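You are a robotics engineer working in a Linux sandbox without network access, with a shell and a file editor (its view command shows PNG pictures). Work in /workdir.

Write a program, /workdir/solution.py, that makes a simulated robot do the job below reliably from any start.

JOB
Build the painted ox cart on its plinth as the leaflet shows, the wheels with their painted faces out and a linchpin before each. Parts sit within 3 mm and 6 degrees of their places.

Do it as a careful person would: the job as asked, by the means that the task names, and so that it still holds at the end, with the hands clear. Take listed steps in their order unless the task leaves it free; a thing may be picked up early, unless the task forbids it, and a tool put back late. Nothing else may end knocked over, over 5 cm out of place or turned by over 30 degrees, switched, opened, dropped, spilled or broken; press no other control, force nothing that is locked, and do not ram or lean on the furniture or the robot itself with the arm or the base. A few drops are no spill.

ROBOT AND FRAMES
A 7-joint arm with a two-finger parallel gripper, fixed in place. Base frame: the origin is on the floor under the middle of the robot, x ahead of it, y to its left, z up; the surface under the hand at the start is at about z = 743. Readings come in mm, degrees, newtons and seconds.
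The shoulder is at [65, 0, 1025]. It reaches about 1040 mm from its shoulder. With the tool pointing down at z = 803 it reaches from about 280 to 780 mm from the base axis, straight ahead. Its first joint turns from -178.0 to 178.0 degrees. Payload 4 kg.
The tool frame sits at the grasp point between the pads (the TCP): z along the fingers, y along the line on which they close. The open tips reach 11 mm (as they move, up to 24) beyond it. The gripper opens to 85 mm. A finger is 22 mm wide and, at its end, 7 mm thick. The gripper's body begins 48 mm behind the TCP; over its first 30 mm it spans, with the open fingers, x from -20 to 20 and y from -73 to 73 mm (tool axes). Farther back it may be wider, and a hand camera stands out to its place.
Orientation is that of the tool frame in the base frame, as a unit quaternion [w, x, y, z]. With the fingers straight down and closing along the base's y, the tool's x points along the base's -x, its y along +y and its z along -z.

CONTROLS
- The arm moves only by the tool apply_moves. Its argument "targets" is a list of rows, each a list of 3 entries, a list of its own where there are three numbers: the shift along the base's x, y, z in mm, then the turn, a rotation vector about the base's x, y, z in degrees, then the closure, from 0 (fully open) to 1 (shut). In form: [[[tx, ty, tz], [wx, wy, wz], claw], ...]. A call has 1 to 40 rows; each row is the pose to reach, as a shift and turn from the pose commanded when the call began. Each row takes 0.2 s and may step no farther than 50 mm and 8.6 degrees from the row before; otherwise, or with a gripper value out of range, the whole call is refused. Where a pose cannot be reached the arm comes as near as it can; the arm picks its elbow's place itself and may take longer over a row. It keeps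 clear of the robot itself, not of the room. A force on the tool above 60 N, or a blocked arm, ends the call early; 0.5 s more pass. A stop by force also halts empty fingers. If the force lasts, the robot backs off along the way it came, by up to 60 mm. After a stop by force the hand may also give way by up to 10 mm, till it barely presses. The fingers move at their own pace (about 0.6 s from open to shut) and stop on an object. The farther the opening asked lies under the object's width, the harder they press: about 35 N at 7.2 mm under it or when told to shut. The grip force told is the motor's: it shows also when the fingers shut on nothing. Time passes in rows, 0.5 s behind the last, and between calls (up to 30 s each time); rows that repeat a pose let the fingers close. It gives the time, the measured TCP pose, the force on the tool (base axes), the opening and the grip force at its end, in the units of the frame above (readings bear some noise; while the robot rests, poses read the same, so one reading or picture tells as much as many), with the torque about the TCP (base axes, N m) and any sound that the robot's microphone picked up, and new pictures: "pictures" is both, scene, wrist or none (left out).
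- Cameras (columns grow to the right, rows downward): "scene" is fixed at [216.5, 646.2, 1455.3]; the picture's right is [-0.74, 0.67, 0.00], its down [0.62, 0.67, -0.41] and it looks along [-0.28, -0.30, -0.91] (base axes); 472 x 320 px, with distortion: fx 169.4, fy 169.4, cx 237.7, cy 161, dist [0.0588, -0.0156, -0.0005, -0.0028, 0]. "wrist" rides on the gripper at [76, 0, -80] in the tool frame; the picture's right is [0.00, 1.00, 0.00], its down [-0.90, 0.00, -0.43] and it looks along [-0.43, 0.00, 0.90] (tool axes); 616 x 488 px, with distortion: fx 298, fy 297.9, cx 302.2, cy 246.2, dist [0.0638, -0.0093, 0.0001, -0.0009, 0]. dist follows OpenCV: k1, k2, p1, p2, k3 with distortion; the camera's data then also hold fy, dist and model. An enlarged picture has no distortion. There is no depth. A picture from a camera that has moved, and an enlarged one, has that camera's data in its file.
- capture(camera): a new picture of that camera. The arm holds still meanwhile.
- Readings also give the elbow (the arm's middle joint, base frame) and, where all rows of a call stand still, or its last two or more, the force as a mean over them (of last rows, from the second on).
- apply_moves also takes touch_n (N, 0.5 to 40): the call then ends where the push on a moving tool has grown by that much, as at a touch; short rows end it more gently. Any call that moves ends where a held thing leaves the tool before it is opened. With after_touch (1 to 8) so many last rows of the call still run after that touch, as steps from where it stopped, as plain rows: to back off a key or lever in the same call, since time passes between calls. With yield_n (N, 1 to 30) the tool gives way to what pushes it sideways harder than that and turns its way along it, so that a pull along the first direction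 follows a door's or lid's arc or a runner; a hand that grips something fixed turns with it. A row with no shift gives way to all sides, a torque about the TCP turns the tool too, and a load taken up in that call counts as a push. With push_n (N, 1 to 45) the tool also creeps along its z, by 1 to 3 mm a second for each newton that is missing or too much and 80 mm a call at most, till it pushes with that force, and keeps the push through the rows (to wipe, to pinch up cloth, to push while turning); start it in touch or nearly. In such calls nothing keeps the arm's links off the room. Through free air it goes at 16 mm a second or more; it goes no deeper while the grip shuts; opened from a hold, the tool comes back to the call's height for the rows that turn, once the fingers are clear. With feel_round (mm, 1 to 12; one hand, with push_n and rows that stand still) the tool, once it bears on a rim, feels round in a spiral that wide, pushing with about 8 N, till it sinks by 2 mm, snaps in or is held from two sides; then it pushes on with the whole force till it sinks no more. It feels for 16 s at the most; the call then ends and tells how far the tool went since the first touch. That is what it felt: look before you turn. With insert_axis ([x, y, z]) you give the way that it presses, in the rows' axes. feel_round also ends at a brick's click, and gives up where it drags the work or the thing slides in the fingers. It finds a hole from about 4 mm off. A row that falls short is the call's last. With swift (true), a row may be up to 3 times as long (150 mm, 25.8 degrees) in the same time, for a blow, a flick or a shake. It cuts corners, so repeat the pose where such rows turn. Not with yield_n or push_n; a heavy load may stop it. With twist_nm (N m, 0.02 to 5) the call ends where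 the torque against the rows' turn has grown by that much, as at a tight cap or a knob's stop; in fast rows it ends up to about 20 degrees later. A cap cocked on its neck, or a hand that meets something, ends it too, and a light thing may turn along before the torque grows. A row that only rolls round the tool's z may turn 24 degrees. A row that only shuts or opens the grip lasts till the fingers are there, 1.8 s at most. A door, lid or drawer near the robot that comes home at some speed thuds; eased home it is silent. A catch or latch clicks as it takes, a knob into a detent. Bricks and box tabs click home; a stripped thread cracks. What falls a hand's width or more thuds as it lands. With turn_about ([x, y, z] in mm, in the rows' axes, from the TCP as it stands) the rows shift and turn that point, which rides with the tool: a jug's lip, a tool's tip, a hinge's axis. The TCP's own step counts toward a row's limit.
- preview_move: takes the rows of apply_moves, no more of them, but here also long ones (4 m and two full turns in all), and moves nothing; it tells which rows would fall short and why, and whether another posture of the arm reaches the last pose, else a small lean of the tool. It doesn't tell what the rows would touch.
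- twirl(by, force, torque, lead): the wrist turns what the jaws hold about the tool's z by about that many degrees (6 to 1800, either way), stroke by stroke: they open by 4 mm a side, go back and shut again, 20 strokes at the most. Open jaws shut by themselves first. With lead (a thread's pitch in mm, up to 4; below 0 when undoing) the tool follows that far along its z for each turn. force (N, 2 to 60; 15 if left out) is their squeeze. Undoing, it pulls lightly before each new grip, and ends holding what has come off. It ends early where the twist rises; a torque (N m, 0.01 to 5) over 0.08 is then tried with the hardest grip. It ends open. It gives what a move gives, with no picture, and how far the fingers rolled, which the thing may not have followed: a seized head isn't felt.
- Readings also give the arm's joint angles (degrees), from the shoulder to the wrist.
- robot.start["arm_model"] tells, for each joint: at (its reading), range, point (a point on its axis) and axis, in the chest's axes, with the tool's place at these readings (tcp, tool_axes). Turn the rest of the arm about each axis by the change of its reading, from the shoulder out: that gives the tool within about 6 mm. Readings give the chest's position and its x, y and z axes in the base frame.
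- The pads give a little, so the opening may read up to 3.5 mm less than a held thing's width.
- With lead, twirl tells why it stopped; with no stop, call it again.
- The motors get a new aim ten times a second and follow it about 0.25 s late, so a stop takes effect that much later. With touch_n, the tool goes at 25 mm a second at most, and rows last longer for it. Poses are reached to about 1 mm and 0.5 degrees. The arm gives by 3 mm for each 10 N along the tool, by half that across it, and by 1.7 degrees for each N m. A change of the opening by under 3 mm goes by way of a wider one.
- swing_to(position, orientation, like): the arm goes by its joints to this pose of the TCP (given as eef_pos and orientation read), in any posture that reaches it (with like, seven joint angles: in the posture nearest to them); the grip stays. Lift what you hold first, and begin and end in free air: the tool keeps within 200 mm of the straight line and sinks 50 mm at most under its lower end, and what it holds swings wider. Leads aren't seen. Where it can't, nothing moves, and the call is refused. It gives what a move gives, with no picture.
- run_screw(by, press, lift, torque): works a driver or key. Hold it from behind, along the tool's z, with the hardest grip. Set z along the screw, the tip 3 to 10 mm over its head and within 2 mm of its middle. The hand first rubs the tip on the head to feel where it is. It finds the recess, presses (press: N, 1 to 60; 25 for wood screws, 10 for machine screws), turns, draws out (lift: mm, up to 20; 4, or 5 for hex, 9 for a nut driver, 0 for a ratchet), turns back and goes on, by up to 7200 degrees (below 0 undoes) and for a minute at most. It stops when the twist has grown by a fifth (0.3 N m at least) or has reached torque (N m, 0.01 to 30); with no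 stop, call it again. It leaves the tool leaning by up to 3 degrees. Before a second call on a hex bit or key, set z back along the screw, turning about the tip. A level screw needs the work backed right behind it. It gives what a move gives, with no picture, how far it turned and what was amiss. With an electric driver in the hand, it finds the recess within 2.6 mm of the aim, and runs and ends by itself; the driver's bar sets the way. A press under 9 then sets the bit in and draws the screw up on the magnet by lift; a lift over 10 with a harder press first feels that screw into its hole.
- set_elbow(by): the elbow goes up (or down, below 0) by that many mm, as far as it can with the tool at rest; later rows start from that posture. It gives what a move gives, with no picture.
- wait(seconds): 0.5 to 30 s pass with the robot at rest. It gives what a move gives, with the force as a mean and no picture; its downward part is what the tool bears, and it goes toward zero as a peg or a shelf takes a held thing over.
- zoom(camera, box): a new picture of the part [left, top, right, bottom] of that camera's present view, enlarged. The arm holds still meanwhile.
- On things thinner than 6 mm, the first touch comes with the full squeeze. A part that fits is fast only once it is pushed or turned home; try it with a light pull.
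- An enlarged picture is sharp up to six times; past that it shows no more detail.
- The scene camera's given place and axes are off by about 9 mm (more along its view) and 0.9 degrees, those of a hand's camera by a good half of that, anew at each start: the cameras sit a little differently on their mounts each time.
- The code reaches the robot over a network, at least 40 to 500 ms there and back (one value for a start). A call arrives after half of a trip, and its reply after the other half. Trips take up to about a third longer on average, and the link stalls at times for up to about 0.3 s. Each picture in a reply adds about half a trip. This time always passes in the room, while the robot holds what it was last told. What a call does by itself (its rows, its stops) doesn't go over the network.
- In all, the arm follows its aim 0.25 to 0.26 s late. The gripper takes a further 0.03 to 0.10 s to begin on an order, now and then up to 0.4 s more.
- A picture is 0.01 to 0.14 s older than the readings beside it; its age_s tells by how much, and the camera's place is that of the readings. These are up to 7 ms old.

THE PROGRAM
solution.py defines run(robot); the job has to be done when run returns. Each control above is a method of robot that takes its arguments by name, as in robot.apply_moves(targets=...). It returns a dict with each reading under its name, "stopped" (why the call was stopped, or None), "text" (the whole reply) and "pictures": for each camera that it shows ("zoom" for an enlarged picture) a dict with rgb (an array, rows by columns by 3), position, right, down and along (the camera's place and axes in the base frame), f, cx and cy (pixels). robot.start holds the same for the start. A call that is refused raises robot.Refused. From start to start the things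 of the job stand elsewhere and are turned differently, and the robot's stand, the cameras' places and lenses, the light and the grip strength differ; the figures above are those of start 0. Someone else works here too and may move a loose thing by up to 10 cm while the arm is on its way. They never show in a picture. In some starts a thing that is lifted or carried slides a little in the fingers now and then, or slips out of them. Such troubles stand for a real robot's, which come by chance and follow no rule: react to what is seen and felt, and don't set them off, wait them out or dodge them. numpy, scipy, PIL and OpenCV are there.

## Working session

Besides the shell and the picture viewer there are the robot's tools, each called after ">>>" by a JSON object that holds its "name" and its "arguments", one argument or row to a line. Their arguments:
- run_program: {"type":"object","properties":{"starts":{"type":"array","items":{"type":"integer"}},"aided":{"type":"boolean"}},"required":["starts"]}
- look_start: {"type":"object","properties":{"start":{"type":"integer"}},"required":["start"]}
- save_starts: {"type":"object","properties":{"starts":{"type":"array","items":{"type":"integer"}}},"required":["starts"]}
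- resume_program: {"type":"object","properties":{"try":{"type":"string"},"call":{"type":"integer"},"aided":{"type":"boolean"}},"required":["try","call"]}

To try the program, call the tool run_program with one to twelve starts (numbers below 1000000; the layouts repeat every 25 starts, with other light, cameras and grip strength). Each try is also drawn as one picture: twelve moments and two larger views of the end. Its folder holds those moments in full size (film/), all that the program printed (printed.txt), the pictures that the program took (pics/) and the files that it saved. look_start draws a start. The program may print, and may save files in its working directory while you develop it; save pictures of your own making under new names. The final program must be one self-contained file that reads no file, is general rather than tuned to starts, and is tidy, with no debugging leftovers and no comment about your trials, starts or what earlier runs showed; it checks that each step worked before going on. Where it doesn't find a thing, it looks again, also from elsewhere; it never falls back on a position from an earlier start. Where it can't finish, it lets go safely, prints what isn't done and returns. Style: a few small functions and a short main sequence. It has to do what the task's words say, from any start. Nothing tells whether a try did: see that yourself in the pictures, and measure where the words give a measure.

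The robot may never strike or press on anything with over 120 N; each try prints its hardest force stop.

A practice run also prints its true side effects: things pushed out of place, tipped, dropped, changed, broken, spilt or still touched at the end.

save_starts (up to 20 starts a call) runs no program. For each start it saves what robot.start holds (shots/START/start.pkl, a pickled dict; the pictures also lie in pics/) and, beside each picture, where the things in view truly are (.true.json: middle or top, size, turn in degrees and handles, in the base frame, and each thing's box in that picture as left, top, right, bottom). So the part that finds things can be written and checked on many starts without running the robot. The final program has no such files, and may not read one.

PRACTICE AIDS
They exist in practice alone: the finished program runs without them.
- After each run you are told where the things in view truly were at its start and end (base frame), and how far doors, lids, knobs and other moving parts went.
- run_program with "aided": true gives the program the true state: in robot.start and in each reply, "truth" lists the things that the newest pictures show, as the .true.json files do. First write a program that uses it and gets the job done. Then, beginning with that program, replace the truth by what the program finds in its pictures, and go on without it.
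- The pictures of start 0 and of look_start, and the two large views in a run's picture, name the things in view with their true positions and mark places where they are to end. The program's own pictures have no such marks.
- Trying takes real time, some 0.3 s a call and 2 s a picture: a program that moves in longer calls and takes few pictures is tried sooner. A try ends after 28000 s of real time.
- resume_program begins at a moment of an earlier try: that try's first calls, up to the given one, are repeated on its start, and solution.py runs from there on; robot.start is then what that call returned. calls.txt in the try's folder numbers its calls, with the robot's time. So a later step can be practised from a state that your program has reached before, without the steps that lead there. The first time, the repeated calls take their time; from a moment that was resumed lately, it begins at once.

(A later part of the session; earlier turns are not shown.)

>>> {"name": "run_program", "arguments": {
  "starts": [200,201,202,203,204,205,206,207,208,209,210,211]
}}

```text
start 200: the program ran to its end; ended at 1514 s after 683 calls; force stops 0; side effects: none; picture: runs/027_start200/film.png
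truly, at the start (base frame, mm): cart plinth middle [322.0, 379.0, 805.0], turned -44.0 degrees; cart axle middle [580.0, 370.0, 760.0], turned -129.0 degrees; cart pole middle [415.0, 294.0, 750.0], turned -42.0 degrees; cart bed middle [599.0, 81.0, 768.0], turned 64.0 degrees; cart wheel middle [163.0, 495.0, 804.0], turned 130.0 degrees; cart wheel middle [414.0, 140.0, 804.0], turned 156.0 degrees; linchpin middle [181.0, 406.0, 749.0], turned -133.0 degrees; linchpin middle [250.0, 523.0, 749.0], turned 61.0 degrees; grooved stake middle [-39.0, 535.0, 796.0], turned -29.0 degrees; grooved stake middle [-16.0, 577.0, 796.0], turned -29.0 degrees; grooved stake middle [4.0, 512.0, 796.0], turned -29.0 degrees; grooved stake middle [27.0, 554.0, 796.0], turned -29.0 degrees; long cart board middle [125.0, 715.0, 778.0], turned -32.0 degrees; short cart board middle [78.0, 641.0, 778.0], turned -32.0 degrees; long cart board middle [148.0, 753.0, 778.0], turned -32.0 degrees; short cart board middle [101.0, 678.0, 778.0], turned -32.0 degrees
truly, at the end (base frame, mm): cart plinth middle [321.0, 377.0, 805.0], turned -44.0 degrees; cart axle middle [374.0, 433.0, 827.0], turned 136.0 degrees; cart pole middle [317.0, 374.0, 837.0], turned -44.0 degrees; cart bed middle [375.0, 433.0, 869.0], turned 136.0 degrees; cart wheel middle [423.0, 386.0, 819.0], turned 47.0 degrees; cart wheel middle [326.0, 480.0, 819.0], turned 48.0 degrees; linchpin middle [435.0, 375.0, 827.0], turned -139.0 degrees; grooved stake middle [359.0, 353.0, 887.0], turned -45.0 degrees; grooved stake middle [294.0, 415.0, 887.0], turned -44.0 degrees; grooved stake middle [455.0, 452.0, 887.0], turned -44.0 degrees; grooved stake middle [390.0, 514.0, 887.0], turned -44.0 degrees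; long cart board middle [342.0, 465.0, 890.0], turned -134.0 degrees; short cart board middle [423.0, 483.0, 890.0], turned -44.0 degrees; long cart board middle [407.0, 402.0, 890.0], turned -134.0 degrees; short cart board middle [326.0, 384.0, 890.0], turned 136.0 degrees; ox yoke middle [229.0, 282.0, 850.0], turned 136.0 degrees
The ox cart is built.

start 201: the program ran to its end; ended at 1307 s after 599 calls; force stops 0; side effects: none; picture: runs/027_start201/film.png
truly, at the start (base frame, mm): cart plinth middle [430.0, 288.0, 805.0], turned -45.0 degrees; cart axle middle [650.0, 248.0, 760.0], turned 43.0 degrees; cart pole middle [589.0, 256.0, 750.0], turned -48.0 degrees; cart bed middle [796.0, 61.0, 768.0], turned 26.0 degrees; cart wheel middle [276.0, 351.0, 804.0], turned 149.0 degrees; cart wheel middle [573.0, 52.0, 804.0], turned 169.0 degrees; linchpin middle [39.0, 556.0, 749.0], turned 99.0 degrees; linchpin middle [221.0, 263.0, 749.0], turned 134.0 degrees; grooved stake middle [76.0, 453.0, 796.0], turned -35.0 degrees; grooved stake middle [104.0, 492.0, 796.0], turned -35.0 degrees; grooved stake middle [116.0, 425.0, 796.0], turned -35.0 degrees; grooved stake middle [143.0, 465.0, 796.0], turned -35.0 degrees; long cart board middle [326.0, 640.0, 778.0], turned -15.0 degrees; short cart board middle [304.0, 555.0, 778.0], turned -15.0 degrees; long cart board middle [338.0, 683.0, 778.0], turned -15.0 degrees; short cart board middle [315.0, 598.0, 778.0], turned -15.0 degrees
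truly, at the end (base frame, mm): cart plinth middle [430.0, 288.0, 805.0], turned -45.0 degrees; cart axle middle [485.0, 343.0, 827.0], turned -45.0 degrees; cart pole middle [426.0, 284.0, 837.0], turned -45.0 degrees; cart bed middle [485.0, 343.0, 869.0], turned -45.0 degrees; cart wheel middle [437.0, 390.0, 819.0], turned 45.0 degrees; cart wheel middle [533.0, 296.0, 819.0], turned -135.0 degrees; linchpin middle [425.0, 402.0, 827.0], turned 47.0 degrees; linchpin middle [545.0, 284.0, 827.0], turned -138.0 degrees; grooved stake middle [404.0, 325.0, 887.0], turned -44.0 degrees; grooved stake middle [468.0, 262.0, 887.0], turned -46.0 degrees; grooved stake middle [501.0, 424.0, 887.0], turned -45.0 degrees; grooved stake middle [565.0, 360.0, 887.0], turned -44.0 degrees; long cart board middle [517.0, 311.0, 890.0], turned 45.0 degrees; short cart board middle [533.0, 391.0, 890.0], turned -45.0 degrees; long cart board middle [453.0, 375.0, 890.0], turned -135.0 degrees; short cart board middle [437.0, 294.0, 890.0], turned 135.0 degrees
The ox cart is built.

start 202: the program ran to its end; ended at 1637 s after 651 calls; force stops 0; side effects: none; picture: runs/027_start202/film.png
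truly, at the start (base frame, mm): cart plinth middle [455.0, -60.0, 805.0], turned -88.0 degrees; cart axle middle [490.0, -371.0, 760.0], turned -95.0 degrees; cart pole middle [522.0, -226.0, 750.0], turned -94.0 degrees; cart bed middle [601.0, -421.0, 768.0], turned -170.0 degrees; cart wheel middle [339.0, 110.0, 804.0], turned 78.0 degrees; cart wheel middle [380.0, -336.0, 804.0], turned 107.0 degrees; linchpin middle [442.0, 60.0, 749.0], turned -81.0 degrees; linchpin middle [667.0, 20.0, 749.0], turned -1.0 degrees; grooved stake middle [348.0, 312.0, 796.0], turned -71.0 degrees; grooved stake middle [393.0, 328.0, 796.0], turned -71.0 degrees; grooved stake middle [363.0, 266.0, 796.0], turned -71.0 degrees; grooved stake middle [409.0, 282.0, 796.0], turned -71.0 degrees; long cart board middle [599.0, 283.0, 778.0], turned -92.0 degrees; short cart board middle [511.0, 285.0, 778.0], turned -92.0 degrees; long cart board middle [643.0, 282.0, 778.0], turned -92.0 degrees; short cart board middle [555.0, 284.0, 778.0], turned -92.0 degrees
truly, at the end (base frame, mm): cart plinth middle [455.0, -60.0, 805.0], turned -88.0 degrees; cart axle middle [533.0, -57.0, 827.0], turned -87.0 degrees; cart pole middle [450.0, -61.0, 837.0], turned -88.0 degrees; cart bed middle [533.0, -57.0, 869.0], turned 93.0 degrees; cart wheel middle [536.0, -124.0, 819.0], turned 1.0 degrees; linchpin middle [537.0, -141.0, 827.0], turned -154.0 degrees; grooved stake middle [462.0, -15.0, 887.0], turned -87.0 degrees; grooved stake middle [467.0, -105.0, 887.0], turned -88.0 degrees; grooved stake middle [600.0, -9.0, 887.0], turned -88.0 degrees; grooved stake middle [604.0, -99.0, 887.0], turned -87.0 degrees; long cart board middle [536.0, -102.0, 890.0], turned 2.0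 degrees; short cart board middle [602.0, -54.0, 890.0], turned -87.0 degrees; long cart board middle [531.0, -12.0, 890.0], turned 3.0 degrees; short cart board middle [465.0, -59.0, 890.0], turned 93.0 degrees; ox yoke middle [323.0, -65.0, 850.0], turned -86.0 degrees; wheel rest middle [379.0, -333.0, 755.0], turned -73.0 degrees
The ox cart is built.

start 203: the program ran to its end; ended at 1513 s after 681 calls; force stops 0; side effects: none; picture: runs/027_start203/film.png
truly, at the start (base frame, mm): cart plinth middle [495.0, 404.0, 805.0], turned -42.0 degrees; cart axle middle [699.0, 311.0, 760.0], turned -110.0 degrees; cart pole middle [569.0, 295.0, 750.0], turned -45.0 degrees; cart bed middle [768.0, 99.0, 768.0], turned 155.0 degrees; cart wheel middle [280.0, 477.0, 804.0], turned 151.0 degrees; cart wheel middle [575.0, 156.0, 804.0], turned 136.0 degrees; linchpin middle [25.0, 559.0, 749.0], turned -9.0 degrees; linchpin middle [397.0, 540.0, 749.0], turned -157.0 degrees; grooved stake middle [113.0, 580.0, 796.0], turned -40.0 degrees; grooved stake middle [144.0, 616.0, 796.0], turned -40.0 degrees; grooved stake middle [150.0, 549.0, 796.0], turned -40.0 degrees; grooved stake middle [181.0, 585.0, 796.0], turned -40.0 degrees; long cart board middle [290.0, 710.0, 778.0], turned -47.0 degrees; short cart board middle [225.0, 650.0, 778.0], turned -47.0 degrees; long cart board middle [322.0, 740.0, 778.0], turned -47.0 degrees; short cart board middle [257.0, 680.0, 778.0], turned -47.0 degrees
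truly, at the end (base frame, mm): cart plinth middle [443.0, 353.0, 805.0], turned -42.0 degrees; cart axle middle [495.0, 411.0, 827.0], turned 138.0 degrees; cart pole middle [438.0, 350.0, 837.0], turned -42.0 degrees; cart bed middle [494.0, 411.0, 869.0], turned 138.0 degrees; cart wheel middle [445.0, 456.0, 819.0], turned 47.0 degrees; cart wheel middle [545.0, 366.0, 819.0], turned 47.0 degrees; linchpin middle [557.0, 355.0, 827.0], turned -147.0 degrees; linchpin middle [433.0, 468.0, 827.0], turned 34.0 degrees; grooved stake middle [415.0, 389.0, 887.0], turned -42.0 degrees; grooved stake middle [482.0, 329.0, 887.0], turned -41.0 degrees; grooved stake middle [507.0, 492.0, 887.0], turned 50.0 degrees; grooved stake middle [574.0, 432.0, 887.0], turned 47.0 degrees; long cart board middle [527.0, 380.0, 890.0], turned -132.0 degrees; short cart board middle [541.0, 462.0, 890.0], turned -42.0 degrees; long cart board middle [460.0, 440.0, 890.0], turned -132.0 degrees; short cart board middle [448.0, 359.0, 890.0], turned 138.0 degrees
The ox cart is built.

start 204: the program ran to its end; ended at 1760 s after 722 calls; force stops 0; side effects: none; picture: runs/027_start204/film.png
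truly, at the start (base frame, mm): cart plinth middle [394.0, 394.0, 805.0], turned -45.0 degrees; cart axle middle [627.0, 273.0, 760.0], turned 55.0 degrees; cart pole middle [514.0, 320.0, 750.0], turned -36.0 degrees; cart bed middle [661.0, 136.0, 768.0], turned 148.0 degrees; cart wheel middle [182.0, 444.0, 804.0], turned 131.0 degrees; cart wheel middle [481.0, 159.0, 804.0], turned 132.0 degrees; linchpin middle [339.0, 547.0, 749.0], turned -25.0 degrees; linchpin middle [213.0, 378.0, 749.0], turned -160.0 degrees; grooved stake middle [15.0, 589.0, 796.0], turned -36.0 degrees; grooved stake middle [43.0, 627.0, 796.0], turned -36.0 degrees; grooved stake middle [54.0, 560.0, 796.0], turned -36.0 degrees; grooved stake middle [82.0, 599.0, 796.0], turned -36.0 degrees; long cart board middle [275.0, 710.0, 778.0], turned -15.0 degrees; short cart board middle [253.0, 625.0, 778.0], turned -15.0 degrees; long cart board middle [286.0, 752.0, 778.0], turned -15.0 degrees; short cart board middle [264.0, 667.0, 778.0], turned -15.0 degrees
truly, at the end (base frame, mm): cart plinth middle [394.0, 394.0, 805.0], turned -45.0 degrees; cart axle middle [449.0, 449.0, 827.0], turned 134.0 degrees; cart pole middle [391.0, 390.0, 837.0], turned -45.0 degrees; cart bed middle [449.0, 449.0, 869.0], turned -46.0 degrees; cart wheel middle [497.0, 400.0, 819.0], turned 46.0 degrees; cart wheel middle [402.0, 497.0, 819.0], turned 46.0 degrees; linchpin middle [508.0, 388.0, 827.0], turned -139.0 degrees; linchpin middle [390.0, 509.0, 827.0], turned -148.0 degrees; grooved stake middle [431.0, 368.0, 887.0], turned -46.0 degrees; grooved stake middle [368.0, 433.0, 887.0], turned -44.0 degrees; grooved stake middle [530.0, 465.0, 887.0], turned -46.0 degrees; grooved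 stake middle [467.0, 529.0, 887.0], turned -46.0 degrees; long cart board middle [417.0, 481.0, 890.0], turned 44.0 degrees; short cart board middle [498.0, 497.0, 890.0], turned -46.0 degrees; long cart board middle [480.0, 417.0, 890.0], turned -136.0 degrees; short cart board middle [400.0, 400.0, 890.0], turned 134.0 degrees
The ox cart is built.

start 205: the program ran to its end; ended at 1542 s after 677 calls; force stops 0; side effects: none; picture: runs/027_start205/film.png
truly, at the start (base frame, mm): cart plinth middle [546.0, 332.0, 805.0], turned 136.0 degrees; cart axle middle [719.0, 187.0, 760.0], turned 30.0 degrees; cart pole middle [584.0, 186.0, 750.0], turned -47.0 degrees; cart bed middle [787.0, -13.0, 768.0], turned -109.0 degrees; cart wheel middle [299.0, 314.0, 804.0], turned 126.0 degrees; cart wheel middle [576.0, 46.0, 804.0], turned 110.0 degrees; linchpin middle [209.0, 403.0, 749.0], turned -19.0 degrees; linchpin middle [466.0, 492.0, 749.0], turned -123.0 degrees; grooved stake middle [151.0, 563.0, 796.0], turned -43.0 degrees; grooved stake middle [183.0, 599.0, 796.0], turned -43.0 degrees; grooved stake middle [186.0, 531.0, 796.0], turned -43.0 degrees; grooved stake middle [219.0, 566.0, 796.0], turned -43.0 degrees; long cart board middle [368.0, 659.0, 778.0], turned -56.0 degrees; short cart board middle [295.0, 609.0, 778.0], turned -56.0 degrees; long cart board middle [404.0, 684.0, 778.0], turned -56.0 degrees; short cart board middle [331.0, 634.0, 778.0], turned -56.0 degrees
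truly, at the end (base frame, mm): cart plinth middle [531.0, 322.0, 805.0], turned 136.0 degrees; cart axle middle [477.0, 267.0, 827.0], turned 136.0 degrees; cart pole middle [534.0, 326.0, 837.0], turned 135.0 degrees; cart bed middle [476.0, 267.0, 869.0], turned -45.0 degrees; cart wheel middle [428.0, 315.0, 819.0], turned 45.0 degrees; cart wheel middle [525.0, 220.0, 819.0], turned 44.0 degrees; linchpin middle [537.0, 209.0, 827.0], turned -119.0 degrees; grooved stake middle [396.0, 250.0, 887.0], turned 135.0 degrees; grooved stake middle [460.0, 187.0, 887.0], turned 135.0 degrees; grooved stake middle [493.0, 348.0, 887.0], turned 135.0 degrees; grooved stake middle [557.0, 285.0, 887.0], turned 135.0 degrees; long cart board middle [509.0, 236.0, 890.0], turned 45.0 degrees; short cart board middle [525.0, 316.0, 890.0], turned -45.0 degrees; long cart board middle [445.0, 299.0, 890.0], turned -135.0 degrees; short cart board middle [428.0, 218.0, 890.0], turned 135.0 degrees; ox yoke middle [624.0, 417.0, 850.0], turned 136.0 degrees
The ox cart is built.

start 206: the program ran to its end; ended at 2317 s after 885 calls; force stops 0; side effects: none; picture: runs/027_start206/film.png
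truly, at the start (base frame, mm): cart plinth middle [441.0, -74.0, 805.0], turned -91.0 degrees; cart axle middle [395.0, -372.0, 760.0], turned 179.0 degrees; cart pole middle [519.0, -212.0, 750.0], turned -97.0 degrees; cart bed middle [494.0, -536.0, 768.0], turned -90.0 degrees; cart wheel middle [350.0, 78.0, 804.0], turned 90.0 degrees; cart wheel middle [389.0, -303.0, 804.0], turned 89.0 degrees; linchpin middle [392.0, 141.0, 749.0], turned -35.0 degrees; linchpin middle [703.0, 131.0, 749.0], turned 47.0 degrees; grooved stake middle [324.0, 303.0, 796.0], turned -81.0 degrees; grooved stake middle [372.0, 311.0, 796.0], turned -81.0 degrees; grooved stake middle [332.0, 256.0, 796.0], turned -81.0 degrees; grooved stake middle [379.0, 263.0, 796.0], turned -81.0 degrees; long cart board middle [548.0, 181.0, 778.0], turned -83.0 degrees; short cart board middle [460.0, 171.0, 778.0], turned -83.0 degrees; long cart board middle [591.0, 186.0, 778.0], turned -83.0 degrees; short cart board middle [504.0, 176.0, 778.0], turned -83.0 degrees
truly, at the end (base frame, mm): cart plinth middle [389.0, -63.0, 805.0], turned -91.0 degrees; cart axle middle [466.0, -65.0, 827.0], turned 90.0 degrees; cart pole middle [384.0, -64.0, 837.0], turned -91.0 degrees; cart bed middle [466.0, -65.0, 869.0], turned 90.0 degrees; cart wheel middle [467.0, 3.0, 819.0], turned -1.0 degrees; linchpin middle [467.0, 19.0, 827.0], turned -18.0 degrees; grooved stake middle [398.0, -19.0, 887.0], turned -90.0 degrees; grooved stake middle [397.0, -109.0, 887.0], turned -92.0 degrees; grooved stake middle [536.0, -20.0, 887.0], turned -91.0 degrees; grooved stake middle [535.0, -110.0, 887.0], turned -90.0 degrees; long cart board middle [467.0, -110.0, 890.0], turned 0.0 degrees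; short cart board middle [535.0, -65.0, 890.0], turned -91.0 degrees; long cart board middle [467.0, -20.0, 890.0], turned 0.0 degrees; short cart board middle [398.0, -64.0, 890.0], turned 90.0 degrees; ox yoke middle [257.0, -62.0, 850.0], turned 89.0 degrees; wheel rest middle [345.0, 72.0, 755.0], turned -91.0 degrees
The ox cart is built.

start 207: the program ran to its end; ended at 1378 s after 601 calls; force stops 0; side effects: none; picture: runs/027_start207/film.png
truly, at the start (base frame, mm): cart plinth middle [453.0, 227.0, 805.0], turned -43.0 degrees; cart axle middle [649.0, 53.0, 760.0], turned 123.0 degrees; cart pole middle [562.0, 155.0, 750.0], turned -44.0 degrees; cart bed middle [814.0, 69.0, 768.0], turned -126.0 degrees; cart wheel middle [267.0, 291.0, 804.0], turned 142.0 degrees; cart wheel middle [556.0, -2.0, 804.0], turned 145.0 degrees; linchpin middle [180.0, 307.0, 749.0], turned 58.0 degrees; linchpin middle [346.0, 378.0, 749.0], turned 3.0 degrees; grooved stake middle [80.0, 424.0, 796.0], turned -36.0 degrees; grooved stake middle [108.0, 463.0, 796.0], turned -36.0 degrees; grooved stake middle [118.0, 396.0, 796.0], turned -36.0 degrees; grooved stake middle [147.0, 435.0, 796.0], turned -36.0 degrees; long cart board middle [319.0, 574.0, 778.0], turned -55.0 degrees; short cart board middle [247.0, 523.0, 778.0], turned -55.0 degrees; long cart board middle [355.0, 600.0, 778.0], turned -55.0 degrees; short cart board middle [283.0, 549.0, 778.0], turned -55.0 degrees
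truly, at the end (base frame, mm): cart plinth middle [455.0, 228.0, 805.0], turned -43.0 degrees; cart axle middle [507.0, 285.0, 827.0], turned -43.0 degrees; cart pole middle [451.0, 225.0, 837.0], turned -43.0 degrees; cart bed middle [507.0, 285.0, 869.0], turned 137.0 degrees; cart wheel middle [458.0, 331.0, 819.0], turned -131.0 degrees; linchpin middle [446.0, 343.0, 827.0], turned 45.0 degrees; grooved stake middle [427.0, 265.0, 887.0], turned -43.0 degrees; grooved stake middle [493.0, 204.0, 887.0], turned -43.0 degrees; grooved stake middle [522.0, 366.0, 887.0], turned -43.0 degrees; grooved stake middle [587.0, 304.0, 887.0], turned -43.0 degrees; long cart board middle [540.0, 254.0, 890.0], turned 47.0 degrees; short cart board middle [554.0, 335.0, 890.0], turned -43.0 degrees; long cart board middle [474.0, 315.0, 890.0], turned 47.0 degrees; short cart board middle [460.0, 234.0, 890.0], turned 137.0 degrees; ox yoke middle [364.0, 131.0, 850.0], turned -43.0 degrees; wheel rest middle [269.0, 290.0, 755.0], turned -38.0 degrees
The ox cart is built.

start 208: the program ran to its end; ended at 1871 s after 822 calls; force stops 0; side effects: none; picture: runs/027_start208/film.png
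truly, at the start (base frame, mm): cart plinth middle [530.0, 362.0, 805.0], turned -43.0 degrees; cart axle middle [695.0, 262.0, 760.0], turned 25.0 degrees; cart pole middle [598.0, 262.0, 750.0], turned -44.0 degrees; cart bed middle [775.0, 147.0, 768.0], turned 130.0 degrees; cart wheel middle [283.0, 410.0, 804.0], turned 125.0 degrees; cart wheel middle [601.0, 88.0, 804.0], turned 151.0 degrees; linchpin middle [427.0, 499.0, 749.0], turned -112.0 degrees; linchpin middle [196.0, 734.0, 749.0], turned -67.0 degrees; grooved stake middle [125.0, 509.0, 796.0], turned -36.0 degrees; grooved stake middle [153.0, 548.0, 796.0], turned -36.0 degrees; grooved stake middle [164.0, 481.0, 796.0], turned -36.0 degrees; grooved stake middle [192.0, 520.0, 796.0], turned -36.0 degrees; long cart board middle [351.0, 634.0, 778.0], turned -33.0 degrees; short cart board middle [302.0, 561.0, 778.0], turned -33.0 degrees; long cart board middle [375.0, 671.0, 778.0], turned -33.0 degrees; short cart board middle [326.0, 597.0, 778.0], turned -33.0 degrees
truly, at the end (base frame, mm): cart plinth middle [525.0, 359.0, 805.0], turned -43.0 degrees; cart axle middle [578.0, 415.0, 827.0], turned -43.0 degrees; cart pole middle [522.0, 356.0, 837.0], turned -44.0 degrees; cart bed middle [578.0, 415.0, 869.0], turned 137.0 degrees; cart wheel middle [529.0, 461.0, 819.0], turned -132.0 degrees; cart wheel middle [627.0, 369.0, 819.0], turned -132.0 degrees; linchpin middle [517.0, 472.0, 827.0], turned 61.0 degrees; linchpin middle [639.0, 357.0, 827.0], turned -149.0 degrees; grooved stake middle [498.0, 396.0, 887.0], turned -43.0 degrees; grooved stake middle [563.0, 334.0, 887.0], turned -43.0 degrees; grooved stake middle [593.0, 496.0, 887.0], turned 47.0 degrees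; grooved stake middle [658.0, 434.0, 887.0], turned 47.0 degrees; long cart board middle [610.0, 384.0, 890.0], turned -133.0 degrees; short cart board middle [625.0, 465.0, 890.0], turned 137.0 degrees; long cart board middle [545.0, 445.0, 890.0], turned -133.0 degrees; short cart board middle [530.0, 365.0, 890.0], turned 137.0 degrees
The ox cart is built.

start 209: the program ran to its end; ended at 2310 s after 1054 calls; force stops 0; side effects: none; picture: runs/027_start209/film.png
truly, at the start (base frame, mm): cart plinth middle [496.0, 285.0, 805.0], turned -46.0 degrees; cart axle middle [716.0, 197.0, 760.0], turned 55.0 degrees; cart pole middle [641.0, 196.0, 750.0], turned -44.0 degrees; cart bed middle [691.0, -35.0, 768.0], turned -53.0 degrees; cart wheel middle [286.0, 313.0, 804.0], turned 123.0 degrees; cart wheel middle [558.0, -5.0, 804.0], turned 135.0 degrees; linchpin middle [240.0, 201.0, 749.0], turned -179.0 degrees; linchpin middle [223.0, 451.0, 749.0], turned -147.0 degrees; grooved stake middle [109.0, 399.0, 796.0], turned -37.0 degrees; grooved stake middle [138.0, 437.0, 796.0], turned -37.0 degrees; grooved stake middle [147.0, 370.0, 796.0], turned -37.0 degrees; grooved stake middle [176.0, 408.0, 796.0], turned -37.0 degrees; long cart board middle [313.0, 596.0, 778.0], turned -72.0 degrees; short cart board middle [230.0, 568.0, 778.0], turned -72.0 degrees; long cart board middle [355.0, 610.0, 778.0], turned -72.0 degrees; short cart board middle [271.0, 582.0, 778.0], turned -72.0 degrees
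truly, at the end (base frame, mm): cart plinth middle [496.0, 285.0, 805.0], turned -46.0 degrees; cart axle middle [553.0, 338.0, 827.0], turned 134.0 degrees; cart pole middle [492.0, 281.0, 837.0], turned -46.0 degrees; cart bed middle [552.0, 339.0, 869.0], turned -46.0 degrees; cart wheel middle [506.0, 387.0, 819.0], turned 43.0 degrees; cart wheel middle [599.0, 290.0, 819.0], turned -135.0 degrees; linchpin middle [611.0, 278.0, 827.0], turned -152.0 degrees; linchpin middle [494.0, 399.0, 827.0], turned 42.0 degrees; grooved stake middle [471.0, 323.0, 887.0], turned -45.0 degrees; grooved stake middle [533.0, 259.0, 887.0], turned -46.0 degrees; grooved stake middle [570.0, 419.0, 887.0], turned 45.0 degrees; grooved stake middle [632.0, 354.0, 887.0], turned 43.0 degrees; long cart board middle [582.0, 306.0, 890.0], turned 44.0 degrees; short cart board middle [601.0, 386.0, 890.0], turned -46.0 degrees; long cart board middle [520.0, 371.0, 890.0], turned 44.0 degrees; short cart board middle [502.0, 292.0, 890.0], turned 134.0 degrees
The ox cart is built.

start 210: the program ran to its end; ended at 1641 s after 690 calls; force stops 0; side effects: none; picture: runs/027_start210/film.png
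truly, at the start (base frame, mm): cart plinth middle [470.0, 349.0, 805.0], turned -52.0 degrees; cart axle middle [655.0, 258.0, 760.0], turned 45.0 degrees; cart pole middle [572.0, 241.0, 750.0], turned -40.0 degrees; cart bed middle [740.0, 91.0, 768.0], turned -65.0 degrees; cart wheel middle [245.0, 373.0, 804.0], turned 140.0 degrees; cart wheel middle [539.0, 95.0, 804.0], turned 140.0 degrees; linchpin middle [340.0, 528.0, 749.0], turned 114.0 degrees; linchpin middle [347.0, 448.0, 749.0], turned 175.0 degrees; grooved stake middle [94.0, 460.0, 796.0], turned -43.0 degrees; grooved stake middle [126.0, 495.0, 796.0], turned -43.0 degrees; grooved stake middle [129.0, 428.0, 796.0], turned -43.0 degrees; grooved stake middle [161.0, 463.0, 796.0], turned -43.0 degrees; long cart board middle [264.0, 646.0, 778.0], turned -39.0 degrees; short cart board middle [209.0, 577.0, 778.0], turned -39.0 degrees; long cart board middle [291.0, 680.0, 778.0], turned -39.0 degrees; short cart board middle [236.0, 612.0, 778.0], turned -39.0 degrees
truly, at the end (base frame, mm): cart plinth middle [449.0, 331.0, 805.0], turned -52.0 degrees; cart axle middle [510.0, 380.0, 827.0], turned 128.0 degrees; cart pole middle [445.0, 327.0, 837.0], turned -52.0 degrees; cart bed middle [510.0, 379.0, 869.0], turned 128.0 degrees; cart wheel middle [552.0, 327.0, 819.0], turned -143.0 degrees; cart wheel middle [468.0, 432.0, 819.0], turned 39.0 degrees; linchpin middle [562.0, 314.0, 827.0], turned -137.0 degrees; grooved stake middle [483.0, 301.0, 887.0], turned -53.0 degrees; grooved stake middle [427.0, 372.0, 887.0], turned -52.0 degrees; grooved stake middle [592.0, 386.0, 887.0], turned 38.0 degrees; grooved stake middle [536.0, 457.0, 887.0], turned 38.0 degrees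; long cart board middle [481.0, 414.0, 890.0], turned 38.0 degrees; short cart board middle [564.0, 421.0, 890.0], turned -52.0 degrees; long cart board middle [537.0, 343.0, 890.0], turned -142.0 degrees; short cart board middle [455.0, 336.0, 890.0], turned 128.0 degrees; ox yoke middle [345.0, 248.0, 850.0], turned 128.0 degrees
The ox cart is built.

start 211: the program ran to its end; ended at 1380 s after 594 calls; force stops 0; side effects: none; picture: runs/027_start211/film.png
truly, at the start (base frame, mm): cart plinth middle [434.0, 342.0, 805.0], turned 132.0 degrees; cart axle middle [674.0, 280.0, 760.0], turned -137.0 degrees; cart pole middle [521.0, 245.0, 750.0], turned -45.0 degrees; cart bed middle [636.0, -15.0, 768.0], turned -80.0 degrees; cart wheel middle [170.0, 362.0, 804.0], turned 126.0 degrees; cart wheel middle [533.0, 115.0, 804.0], turned 128.0 degrees; linchpin middle [287.0, 399.0, 749.0], turned -179.0 degrees; linchpin middle [-10.0, 550.0, 749.0], turned 123.0 degrees; grooved stake middle [23.0, 481.0, 796.0], turned -53.0 degrees; grooved stake middle [61.0, 511.0, 796.0], turned -53.0 degrees; grooved stake middle [52.0, 443.0, 796.0], turned -53.0 degrees; grooved stake middle [90.0, 472.0, 796.0], turned -53.0 degrees; long cart board middle [211.0, 631.0, 778.0], turned -68.0 degrees; short cart board middle [130.0, 598.0, 778.0], turned -68.0 degrees; long cart board middle [252.0, 647.0, 778.0], turned -68.0 degrees; short cart board middle [170.0, 614.0, 778.0], turned -68.0 degrees
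truly, at the end (base frame, mm): cart plinth middle [429.0, 338.0, 805.0], turned 132.0 degrees; cart axle middle [371.0, 286.0, 827.0], turned -48.0 degrees; cart pole middle [434.0, 341.0, 837.0], turned 132.0 degrees; cart bed middle [371.0, 287.0, 869.0], turned -49.0 degrees; cart wheel middle [416.0, 236.0, 819.0], turned -139.0 degrees; cart wheel middle [327.0, 336.0, 819.0], turned 42.0 degrees; linchpin middle [427.0, 223.0, 827.0], turned -123.0 degrees; linchpin middle [316.0, 348.0, 827.0], turned 49.0 degrees; grooved stake middle [349.0, 208.0, 887.0], turned 131.0 degrees; grooved stake middle [290.0, 275.0, 887.0], turned 131.0 degrees; grooved stake middle [453.0, 298.0, 887.0], turned 131.0 degrees; grooved stake middle [394.0, 366.0, 887.0], turned 131.0 degrees; long cart board middle [342.0, 321.0, 890.0], turned 41.0 degrees; short cart board middle [423.0, 332.0, 890.0], turned -49.0 degrees; long cart board middle [401.0, 253.0, 890.0], turned 41.0 degrees; short cart board middle [319.0, 242.0, 890.0], turned 131.0 degrees
The ox cart is built.
```

```bash
cd /workdir; for s in 200 201 202 203 204 205 206 207 208 209 210 211; do echo "== $s"; grep -h "PRINT\| slide \| stroke \|DROPPED\| locate \|REFUSED\|cpu" runs/027_start$s/log.txt | grep -v "Looking for\|The ox" | cut -c1-150; done; ls runs/027_start200 runs/027_start200/film
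```

```text
== 200
 474.5 c199 PRINT Setback: there is no place for the linchpin as it is held.
 474.5 c199 PRINT Setback: there is no place for the linchpin as it is held.
 552.9 c238 PRINT Setback: there is no place for the linchpin as it is held.
 552.9 c238 PRINT Setback: there is no place for the linchpin as it is held.
1513.5 c683 cpu 252.03
== 201
 136.0 c35  PRINT Setback: the axle is not where it was.
 165.8 c46  locate axle [16, 17, 18, 19] 0.96 [702.2 247.0 743.9 | 0.0 -0.0 39.4]  t6
 197.0 c63  locate axle [20, 21, 22, 23] 1.01 [702.1 247.0 743.9 | 0.0 -0.0 39.4]  t6
1306.7 c599 cpu 225.84
== 202
1379.2 c564 locate short board [144, 145, 146, 147] 0.84 [603.3 -54.0 857.8 | -2.8 -0.5 -87.0]  t13
1416.9 c574 locate short board [148, 149, 150, 151] 0.75 [603.9 -53.7 857.9 | -2.7 -0.8 -87.2]  t13
1636.4 c651 cpu 266.71
== 203
 440.3 c190    REFUSED swing_to it found no way there; nothing moved [19.9 538.7 939.7 | -180.0 -40.0 81.4] [102.  21.   0. 120.  83.  13. -99.]
1189.5 c545 slide pole [457.9 363.2 858.7 | 180.0 30.0 -131.9] [-57.49 -55.63   0.  ] [0. 0. 0.]
1404.7 c641    REFUSED swing_to it found no way there; nothing moved [312.0 464.9 1068.6 | -180.0 -0.9 32.8] [ 62.  30.  -1.  62.   1.  87. -29.]
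1513.3 c681 cpu 274.45
== 204
 508.1 c201 PRINT Setback: the linchpin is not where it was.
 528.8 c211 locate linchpin [62, 63, 64, 65] 0.93 [259.8 423.2 749.7 | -129.3 90.0 0.0]  t6
 574.6 c227 locate linchpin [66, 67, 68, 69] 0.82 [260.3 423.4 749.7 | -129.2 90.0 0.0]  t7
1372.0 c576 PRINT Setback: the short board is not where it was.
1406.0 c595 locate short board [157, 158, 159, 160] 0.76 [264.8 669.6 748.8 | -0.9 -0.1 -15.0]  t8
1454.1 c611 locate short board [161, 162, 163, 164] 0.54 [263.3 664.5 748.9 | -6.8 0.2 -15.1]  t10
1484.2 c622 locate short board [157, 158, 159, 160, 165, 166, 167, 168, 169] 0.74 [264.9 670.4 748.5 | 0.0 0.0 -15.0]  t17
1542.0 c638 locate short board [170, 171, 172, 173] 0.75 [263.0 665.4 749.0 | -6.1 0.4 -15.3]  t10
1759.5 c722 cpu 313.85
== 205
1400.7 c616 slide pole [577.1 365.8 858.3 | 180.0 10.0 45.3] [-16.09 -11.88   0.  ] [0. 0. 0.]
1542.3 c677 cpu 259.85
== 206
 363.3 c137 PRINT Setback: a part slipped out of the fingers.
 363.3 c137 DROPPED wheel [466.5 -103.5 975.0 | -0.1 -0.2 -90.2]
 393.1 c147 locate wheel [43, 44, 45, 46] 0.96 [525.6 -167.7 798.6 | -0.0 -0.0 -92.9]  t9
 428.3 c162 locate wheel [47, 48, 49, 50] 0.83 [525.2 -167.8 798.6 | -0.0 -0.0 -92.6]  t10
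 824.2 c318 PRINT Setback: there is no place for the linchpin as it is held.
 824.2 c318 PRINT Setback: there is no place for the linchpin as it is held.
1520.2 c611 locate short board [155, 156, 157, 158] 0.94 [536.1 -65.8 860.6 | -0.2 0.5 -91.3]  t13
1559.5 c622 locate short board [159, 160, 161, 162] 0.85 [536.5 -65.8 860.6 | 0.3 0.1 -90.8]  t13
1608.5 c635 PRINT Setback: a part slipped out of the fingers.
1608.5 c635 DROPPED short board [490.3 121.2 957.1 | -0.1 0.1 -54.5]
1642.6 c652 locate short board [165, 166, 167, 168] 0.81 [452.1 151.1 766.3 | -107.6 7.9 121.4]  t10
1697.7 c669 locate short board [169, 170, 171, 172] 0.92 [451.7 151.0 767.6 | -108.7 7.8 121.6]  t9
1697.7 c669 stroke short board [485.9 119.0 788.0 | 180.0 0.0 165.0] [-0. -0. 25.] [-25.11   6.73   0.  ] False
1778.3 c695 locate short board [173, 174, 175, 176] 0.91 [438.0 155.1 760.3 | -100.0 8.7 111.9]  t8
1829.6 c712 locate short board [177, 178, 179, 180] 0.90 [437.6 154.9 762.4 | -101.7 8.4 112.0]  t9
1896.6 c728    REFUSED swing_to it found no way there; nothing moved [583.7 113.8 1121.3 | -180.0 -60.0 6.7] [ 18.   1.   0. 122. -77. -10.  72.]
2270.9 c875 locate short board [220, 221, 222, 223] 0.68 [398.9 -63.9 861.0 | -0.0 0.0 89.9]  t11
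2304.7 c884 locate short board [224, 225, 226, 227] 0.79 [398.7 -64.2 860.9 | -0.0 -0.0 -89.8]  t10
2316.7 c885 cpu 422.93
== 207
1330.7 c590 locate short board [159, 160, 161, 162] 0.57 [459.8 233.1 860.6 | -0.0 0.0 136.8]  t12
1364.5 c600 locate short board [163, 164, 165, 166] 0.73 [460.0 233.2 861.1 | 0.0 -0.0 136.7]  t12
1377.7 c601 cpu 256.47
== 208
 569.2 c252    REFUSED swing_to it found no way there; nothing moved [456.9 438.3 971.8 | 180.0 60.0 136.6] [72. 59.  0. 52. 53. 99. 59.]
1040.0 c480 slide pole [492.9 324.5 858.6 | -180.0 20.0 -133.3] [-54.03 -44.51   0.  ] [0. 0. 0.]
1255.7 c572 PRINT Setback: a part slipped out of the fingers.
1255.7 c572 DROPPED yoke [540.9 687.2 769.5 | -12.0 0.1 119.9]
1274.5 c582 locate yoke [144, 145] 0.89 [544.9 689.7 751.6 | 90.0 0.0 120.3]  t4
1292.9 c590 locate yoke [146, 147] 0.87 [544.9 689.2 751.6 | 90.0 0.0 120.3]  t5
1292.9 c590 stroke yoke [555.7 691.2 787.4 | 180.0 -30.0 35.9] [-0.  0. 25.] [  0. -50.   0.] True
1357.3 c613 locate yoke [148, 149] 0.88 [544.9 643.0 751.6 | 90.0 0.0 120.2]  t4
1390.1 c627 locate yoke [150, 151, 152] 0.96 [544.6 642.9 751.6 | 90.0 0.0 120.2]  t6
1439.9 c645 PRINT Setback: the fingers did not get hold of the yoke.
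1468.1 c658 locate yoke [155, 156] 0.87 [548.6 647.2 751.6 | -90.0 0.0 -65.5]  t4
1499.4 c671 locate yoke [157, 158, 159] 0.96 [548.2 647.0 751.6 | 90.0 -0.0 114.6]  t6
1540.2 c687 PRINT Setback: the fingers did not get hold of the yoke.
1559.6 c698 locate yoke [162, 163] 0.89 [553.9 650.1 751.6 | 90.0 0.0 109.3]  t4
1607.5 c717 locate yoke [164, 165, 166, 167] 0.94 [553.5 650.1 751.6 | 90.0 -0.0 109.3]  t7
1607.5 c717 stroke yoke [601.4 622.4 778.0 | 180.0 25.0 -165.0] [-12.25  -3.28  27.19] [-25.11  -6.73   0.  ] False
1664.9 c739 locate yoke [168, 169] 0.93 [542.7 649.7 749.4 | 75.7 -1.1 98.7]  t3
1697.4 c754 locate yoke [170, 171, 172] 0.88 [541.9 649.6 753.2 | 96.3 0.2 98.6]  t6
1831.8 c805 slide pole [443.6 283.5 858.6 | -180.0 20.0 -134.1] [51. 42. -0.] [-51. -42.   0.]
1871.1 c822 cpu 339.97
== 209
 196.6 c70  PRINT Setback: a part slipped out of the fingers.
 196.6 c70  DROPPED pole [641.3 196.6 772.7 | -0.2 -0.2 -44.1]
 216.0 c80  locate pole [24, 25, 26, 27] 1.00 [639.8 197.1 757.9 | 180.0 -0.0 136.0]  t7
 245.6 c95  locate pole [28, 29, 30, 31] 1.06 [640.1 197.4 757.9 | -180.0 -0.0 135.8]  t6
 739.1 c351 PRINT Setback: a part slipped out of the fingers.
 739.1 c351 DROPPED stake [384.3 411.1 976.9 | -0.3 -0.6 -43.7]
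 769.7 c368 locate stake [92, 93, 94, 95] 0.78 [183.1 379.0 779.8 | 90.0 0.0 -40.2]  t9
 804.8 c384 locate stake [96, 97, 98, 99] 0.85 [182.4 378.4 778.9 | -90.0 -0.0 139.8]  t8
 864.9 c406 PRINT Setback: the plinth is not where it was.
 917.2 c429 PRINT Setback: the plinth is not where it was.
1006.1 c476 PRINT Setback: the stake is not where it was.
1046.3 c501 locate stake [122, 123, 124, 125] 1.04 [758.4 107.7 752.8 | 90.1 -90.0 0.0]  t7
1091.6 c520 locate stake [126, 127, 128, 129] 0.99 [758.7 107.8 752.8 | 89.7 -90.0 0.0]  t7
1203.8 c575 locate stake [140, 141, 142, 143] 0.84 [570.6 419.8 857.9 | -0.1 3.8 42.8]  t6
1237.7 c591 locate stake [144, 145, 146, 147] 0.88 [570.0 419.6 857.6 | -0.2 -4.6 -136.1]  t9
1363.6 c641 locate stake [158, 159, 160, 161] 0.90 [570.5 419.8 857.6 | -0.1 -3.7 -135.1]  t10
1400.6 c657 locate stake [162, 163, 164, 165] 0.97 [570.3 420.1 857.6 | -0.2 -3.8 -136.4]  t9
1527.6 c707 locate stake [176, 177, 178, 179] 0.91 [570.1 420.5 857.6 | 0.0 -3.6 -135.3]  t10
1564.7 c723 locate stake [180, 181, 182, 183] 0.98 [570.3 420.3 857.6 | -0.2 -3.8 -136.1]  t8
1691.2 c773 locate stake [194, 195, 196, 197] 0.85 [570.2 420.8 857.6 | -0.5 -3.4 -136.7]  t9
1728.5 c789 locate stake [198, 199, 200, 201] 0.97 [570.4 420.3 857.6 | -0.1 -3.7 -136.2]  t8
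2309.7 c1054 cpu 697.68
== 210
 770.1 c313 PRINT Setback: there is no place for the linchpin as it is held.
 770.1 c313 PRINT Setback: there is no place for the linchpin as it is held.
 785.0 c314    REFUSED swing_to it found no way there; nothing moved [356.6 417.6 940.4 | -180.0 -40.0 45.0] [ 61.  17.   0. 125. -82. -10.  70.]
1333.5 c568 slide pole [427.1 314.4 858.9 | 180.0 30.0 -141.7] [-23.01 -19.26   0.  ] [0. 0. 0.]
1640.7 c690 cpu 280.32
== 211
 183.9 c62  slide plinth [530.9 432.1 840.1 | 180.0 0.0 42.5] [-92.33 -38.41   0.  ] [0. 0. 0.]
 527.4 c218    REFUSED swing_to it found no way there; nothing moved [161.4 274.6 997.5 | 180.0 50.0 132.6] [98. 29.  0. 99. 26. 95. 27.]
1343.1 c579 slide pole [374.0 331.0 858.1 | 180.0 10.0 42.6] [94.3 38.5 -0. ] [-94.3 -38.5   0. ]
1379.7 c594 cpu 218.84
runs/027_start200:
calls.txt
film
film.png
log.txt
pics
printed.txt
rec.pkl
solution.py

runs/027_start200/film:
00_0s.png
01_101s.png
02_132s.png
03_211s.png
04_270s.png
05_383s.png
06_491s.png
07_681s.png
08_844s.png
09_1160s.png
10_1358s.png
11_1514s.png
```

```bash
cd /workdir && ls && wc -l src/* && cat mk.sh && cat lg.sh && ls runs | tail -30
```

```text
__pycache__
dev
e1.py
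explib.py
lg.sh
mk.sh
mont.py
montage.py
old
pics
runs
shots
solution.py
src
start0
tab.py
tab2.py
tmp
    79 src/10_geom.py
   214 src/20_shapes.py
   199 src/30_vision.py
   130 src/35_search.py
   175 src/37_locate.py
   122 src/40_arm.py
   352 src/50_bench.py
   398 src/60_plan.py
   335 src/70_build.py
  2004 total
#!/bin/bash
cd /workdir; cat src/*.py > solution.py
[ "$1" = final ] || cat dev/overlay.py $1 >> solution.py
python -m py_compile solution.py && wc -l solution.py
#!/bin/bash
# brief log of a run folder
d=$(ls -d /workdir/runs/$1* | head -1); grep -v "search\| \. \|look\|  fit" $d/log.txt | cut -c1-${2:-200}
024_start22
024_start23
024_start6
024_start7
024_start9
025_start100
025_start101
025_start102
025_start103
025_start104
025_start105
025_start106
025_start107
025_start108
025_start109
025_start110
025_start111
026_start103
027_start200
027_start201
027_start202
027_start203
027_start204
027_start205
027_start206
027_start207
027_start208
027_start209
027_start210
027_start211
```

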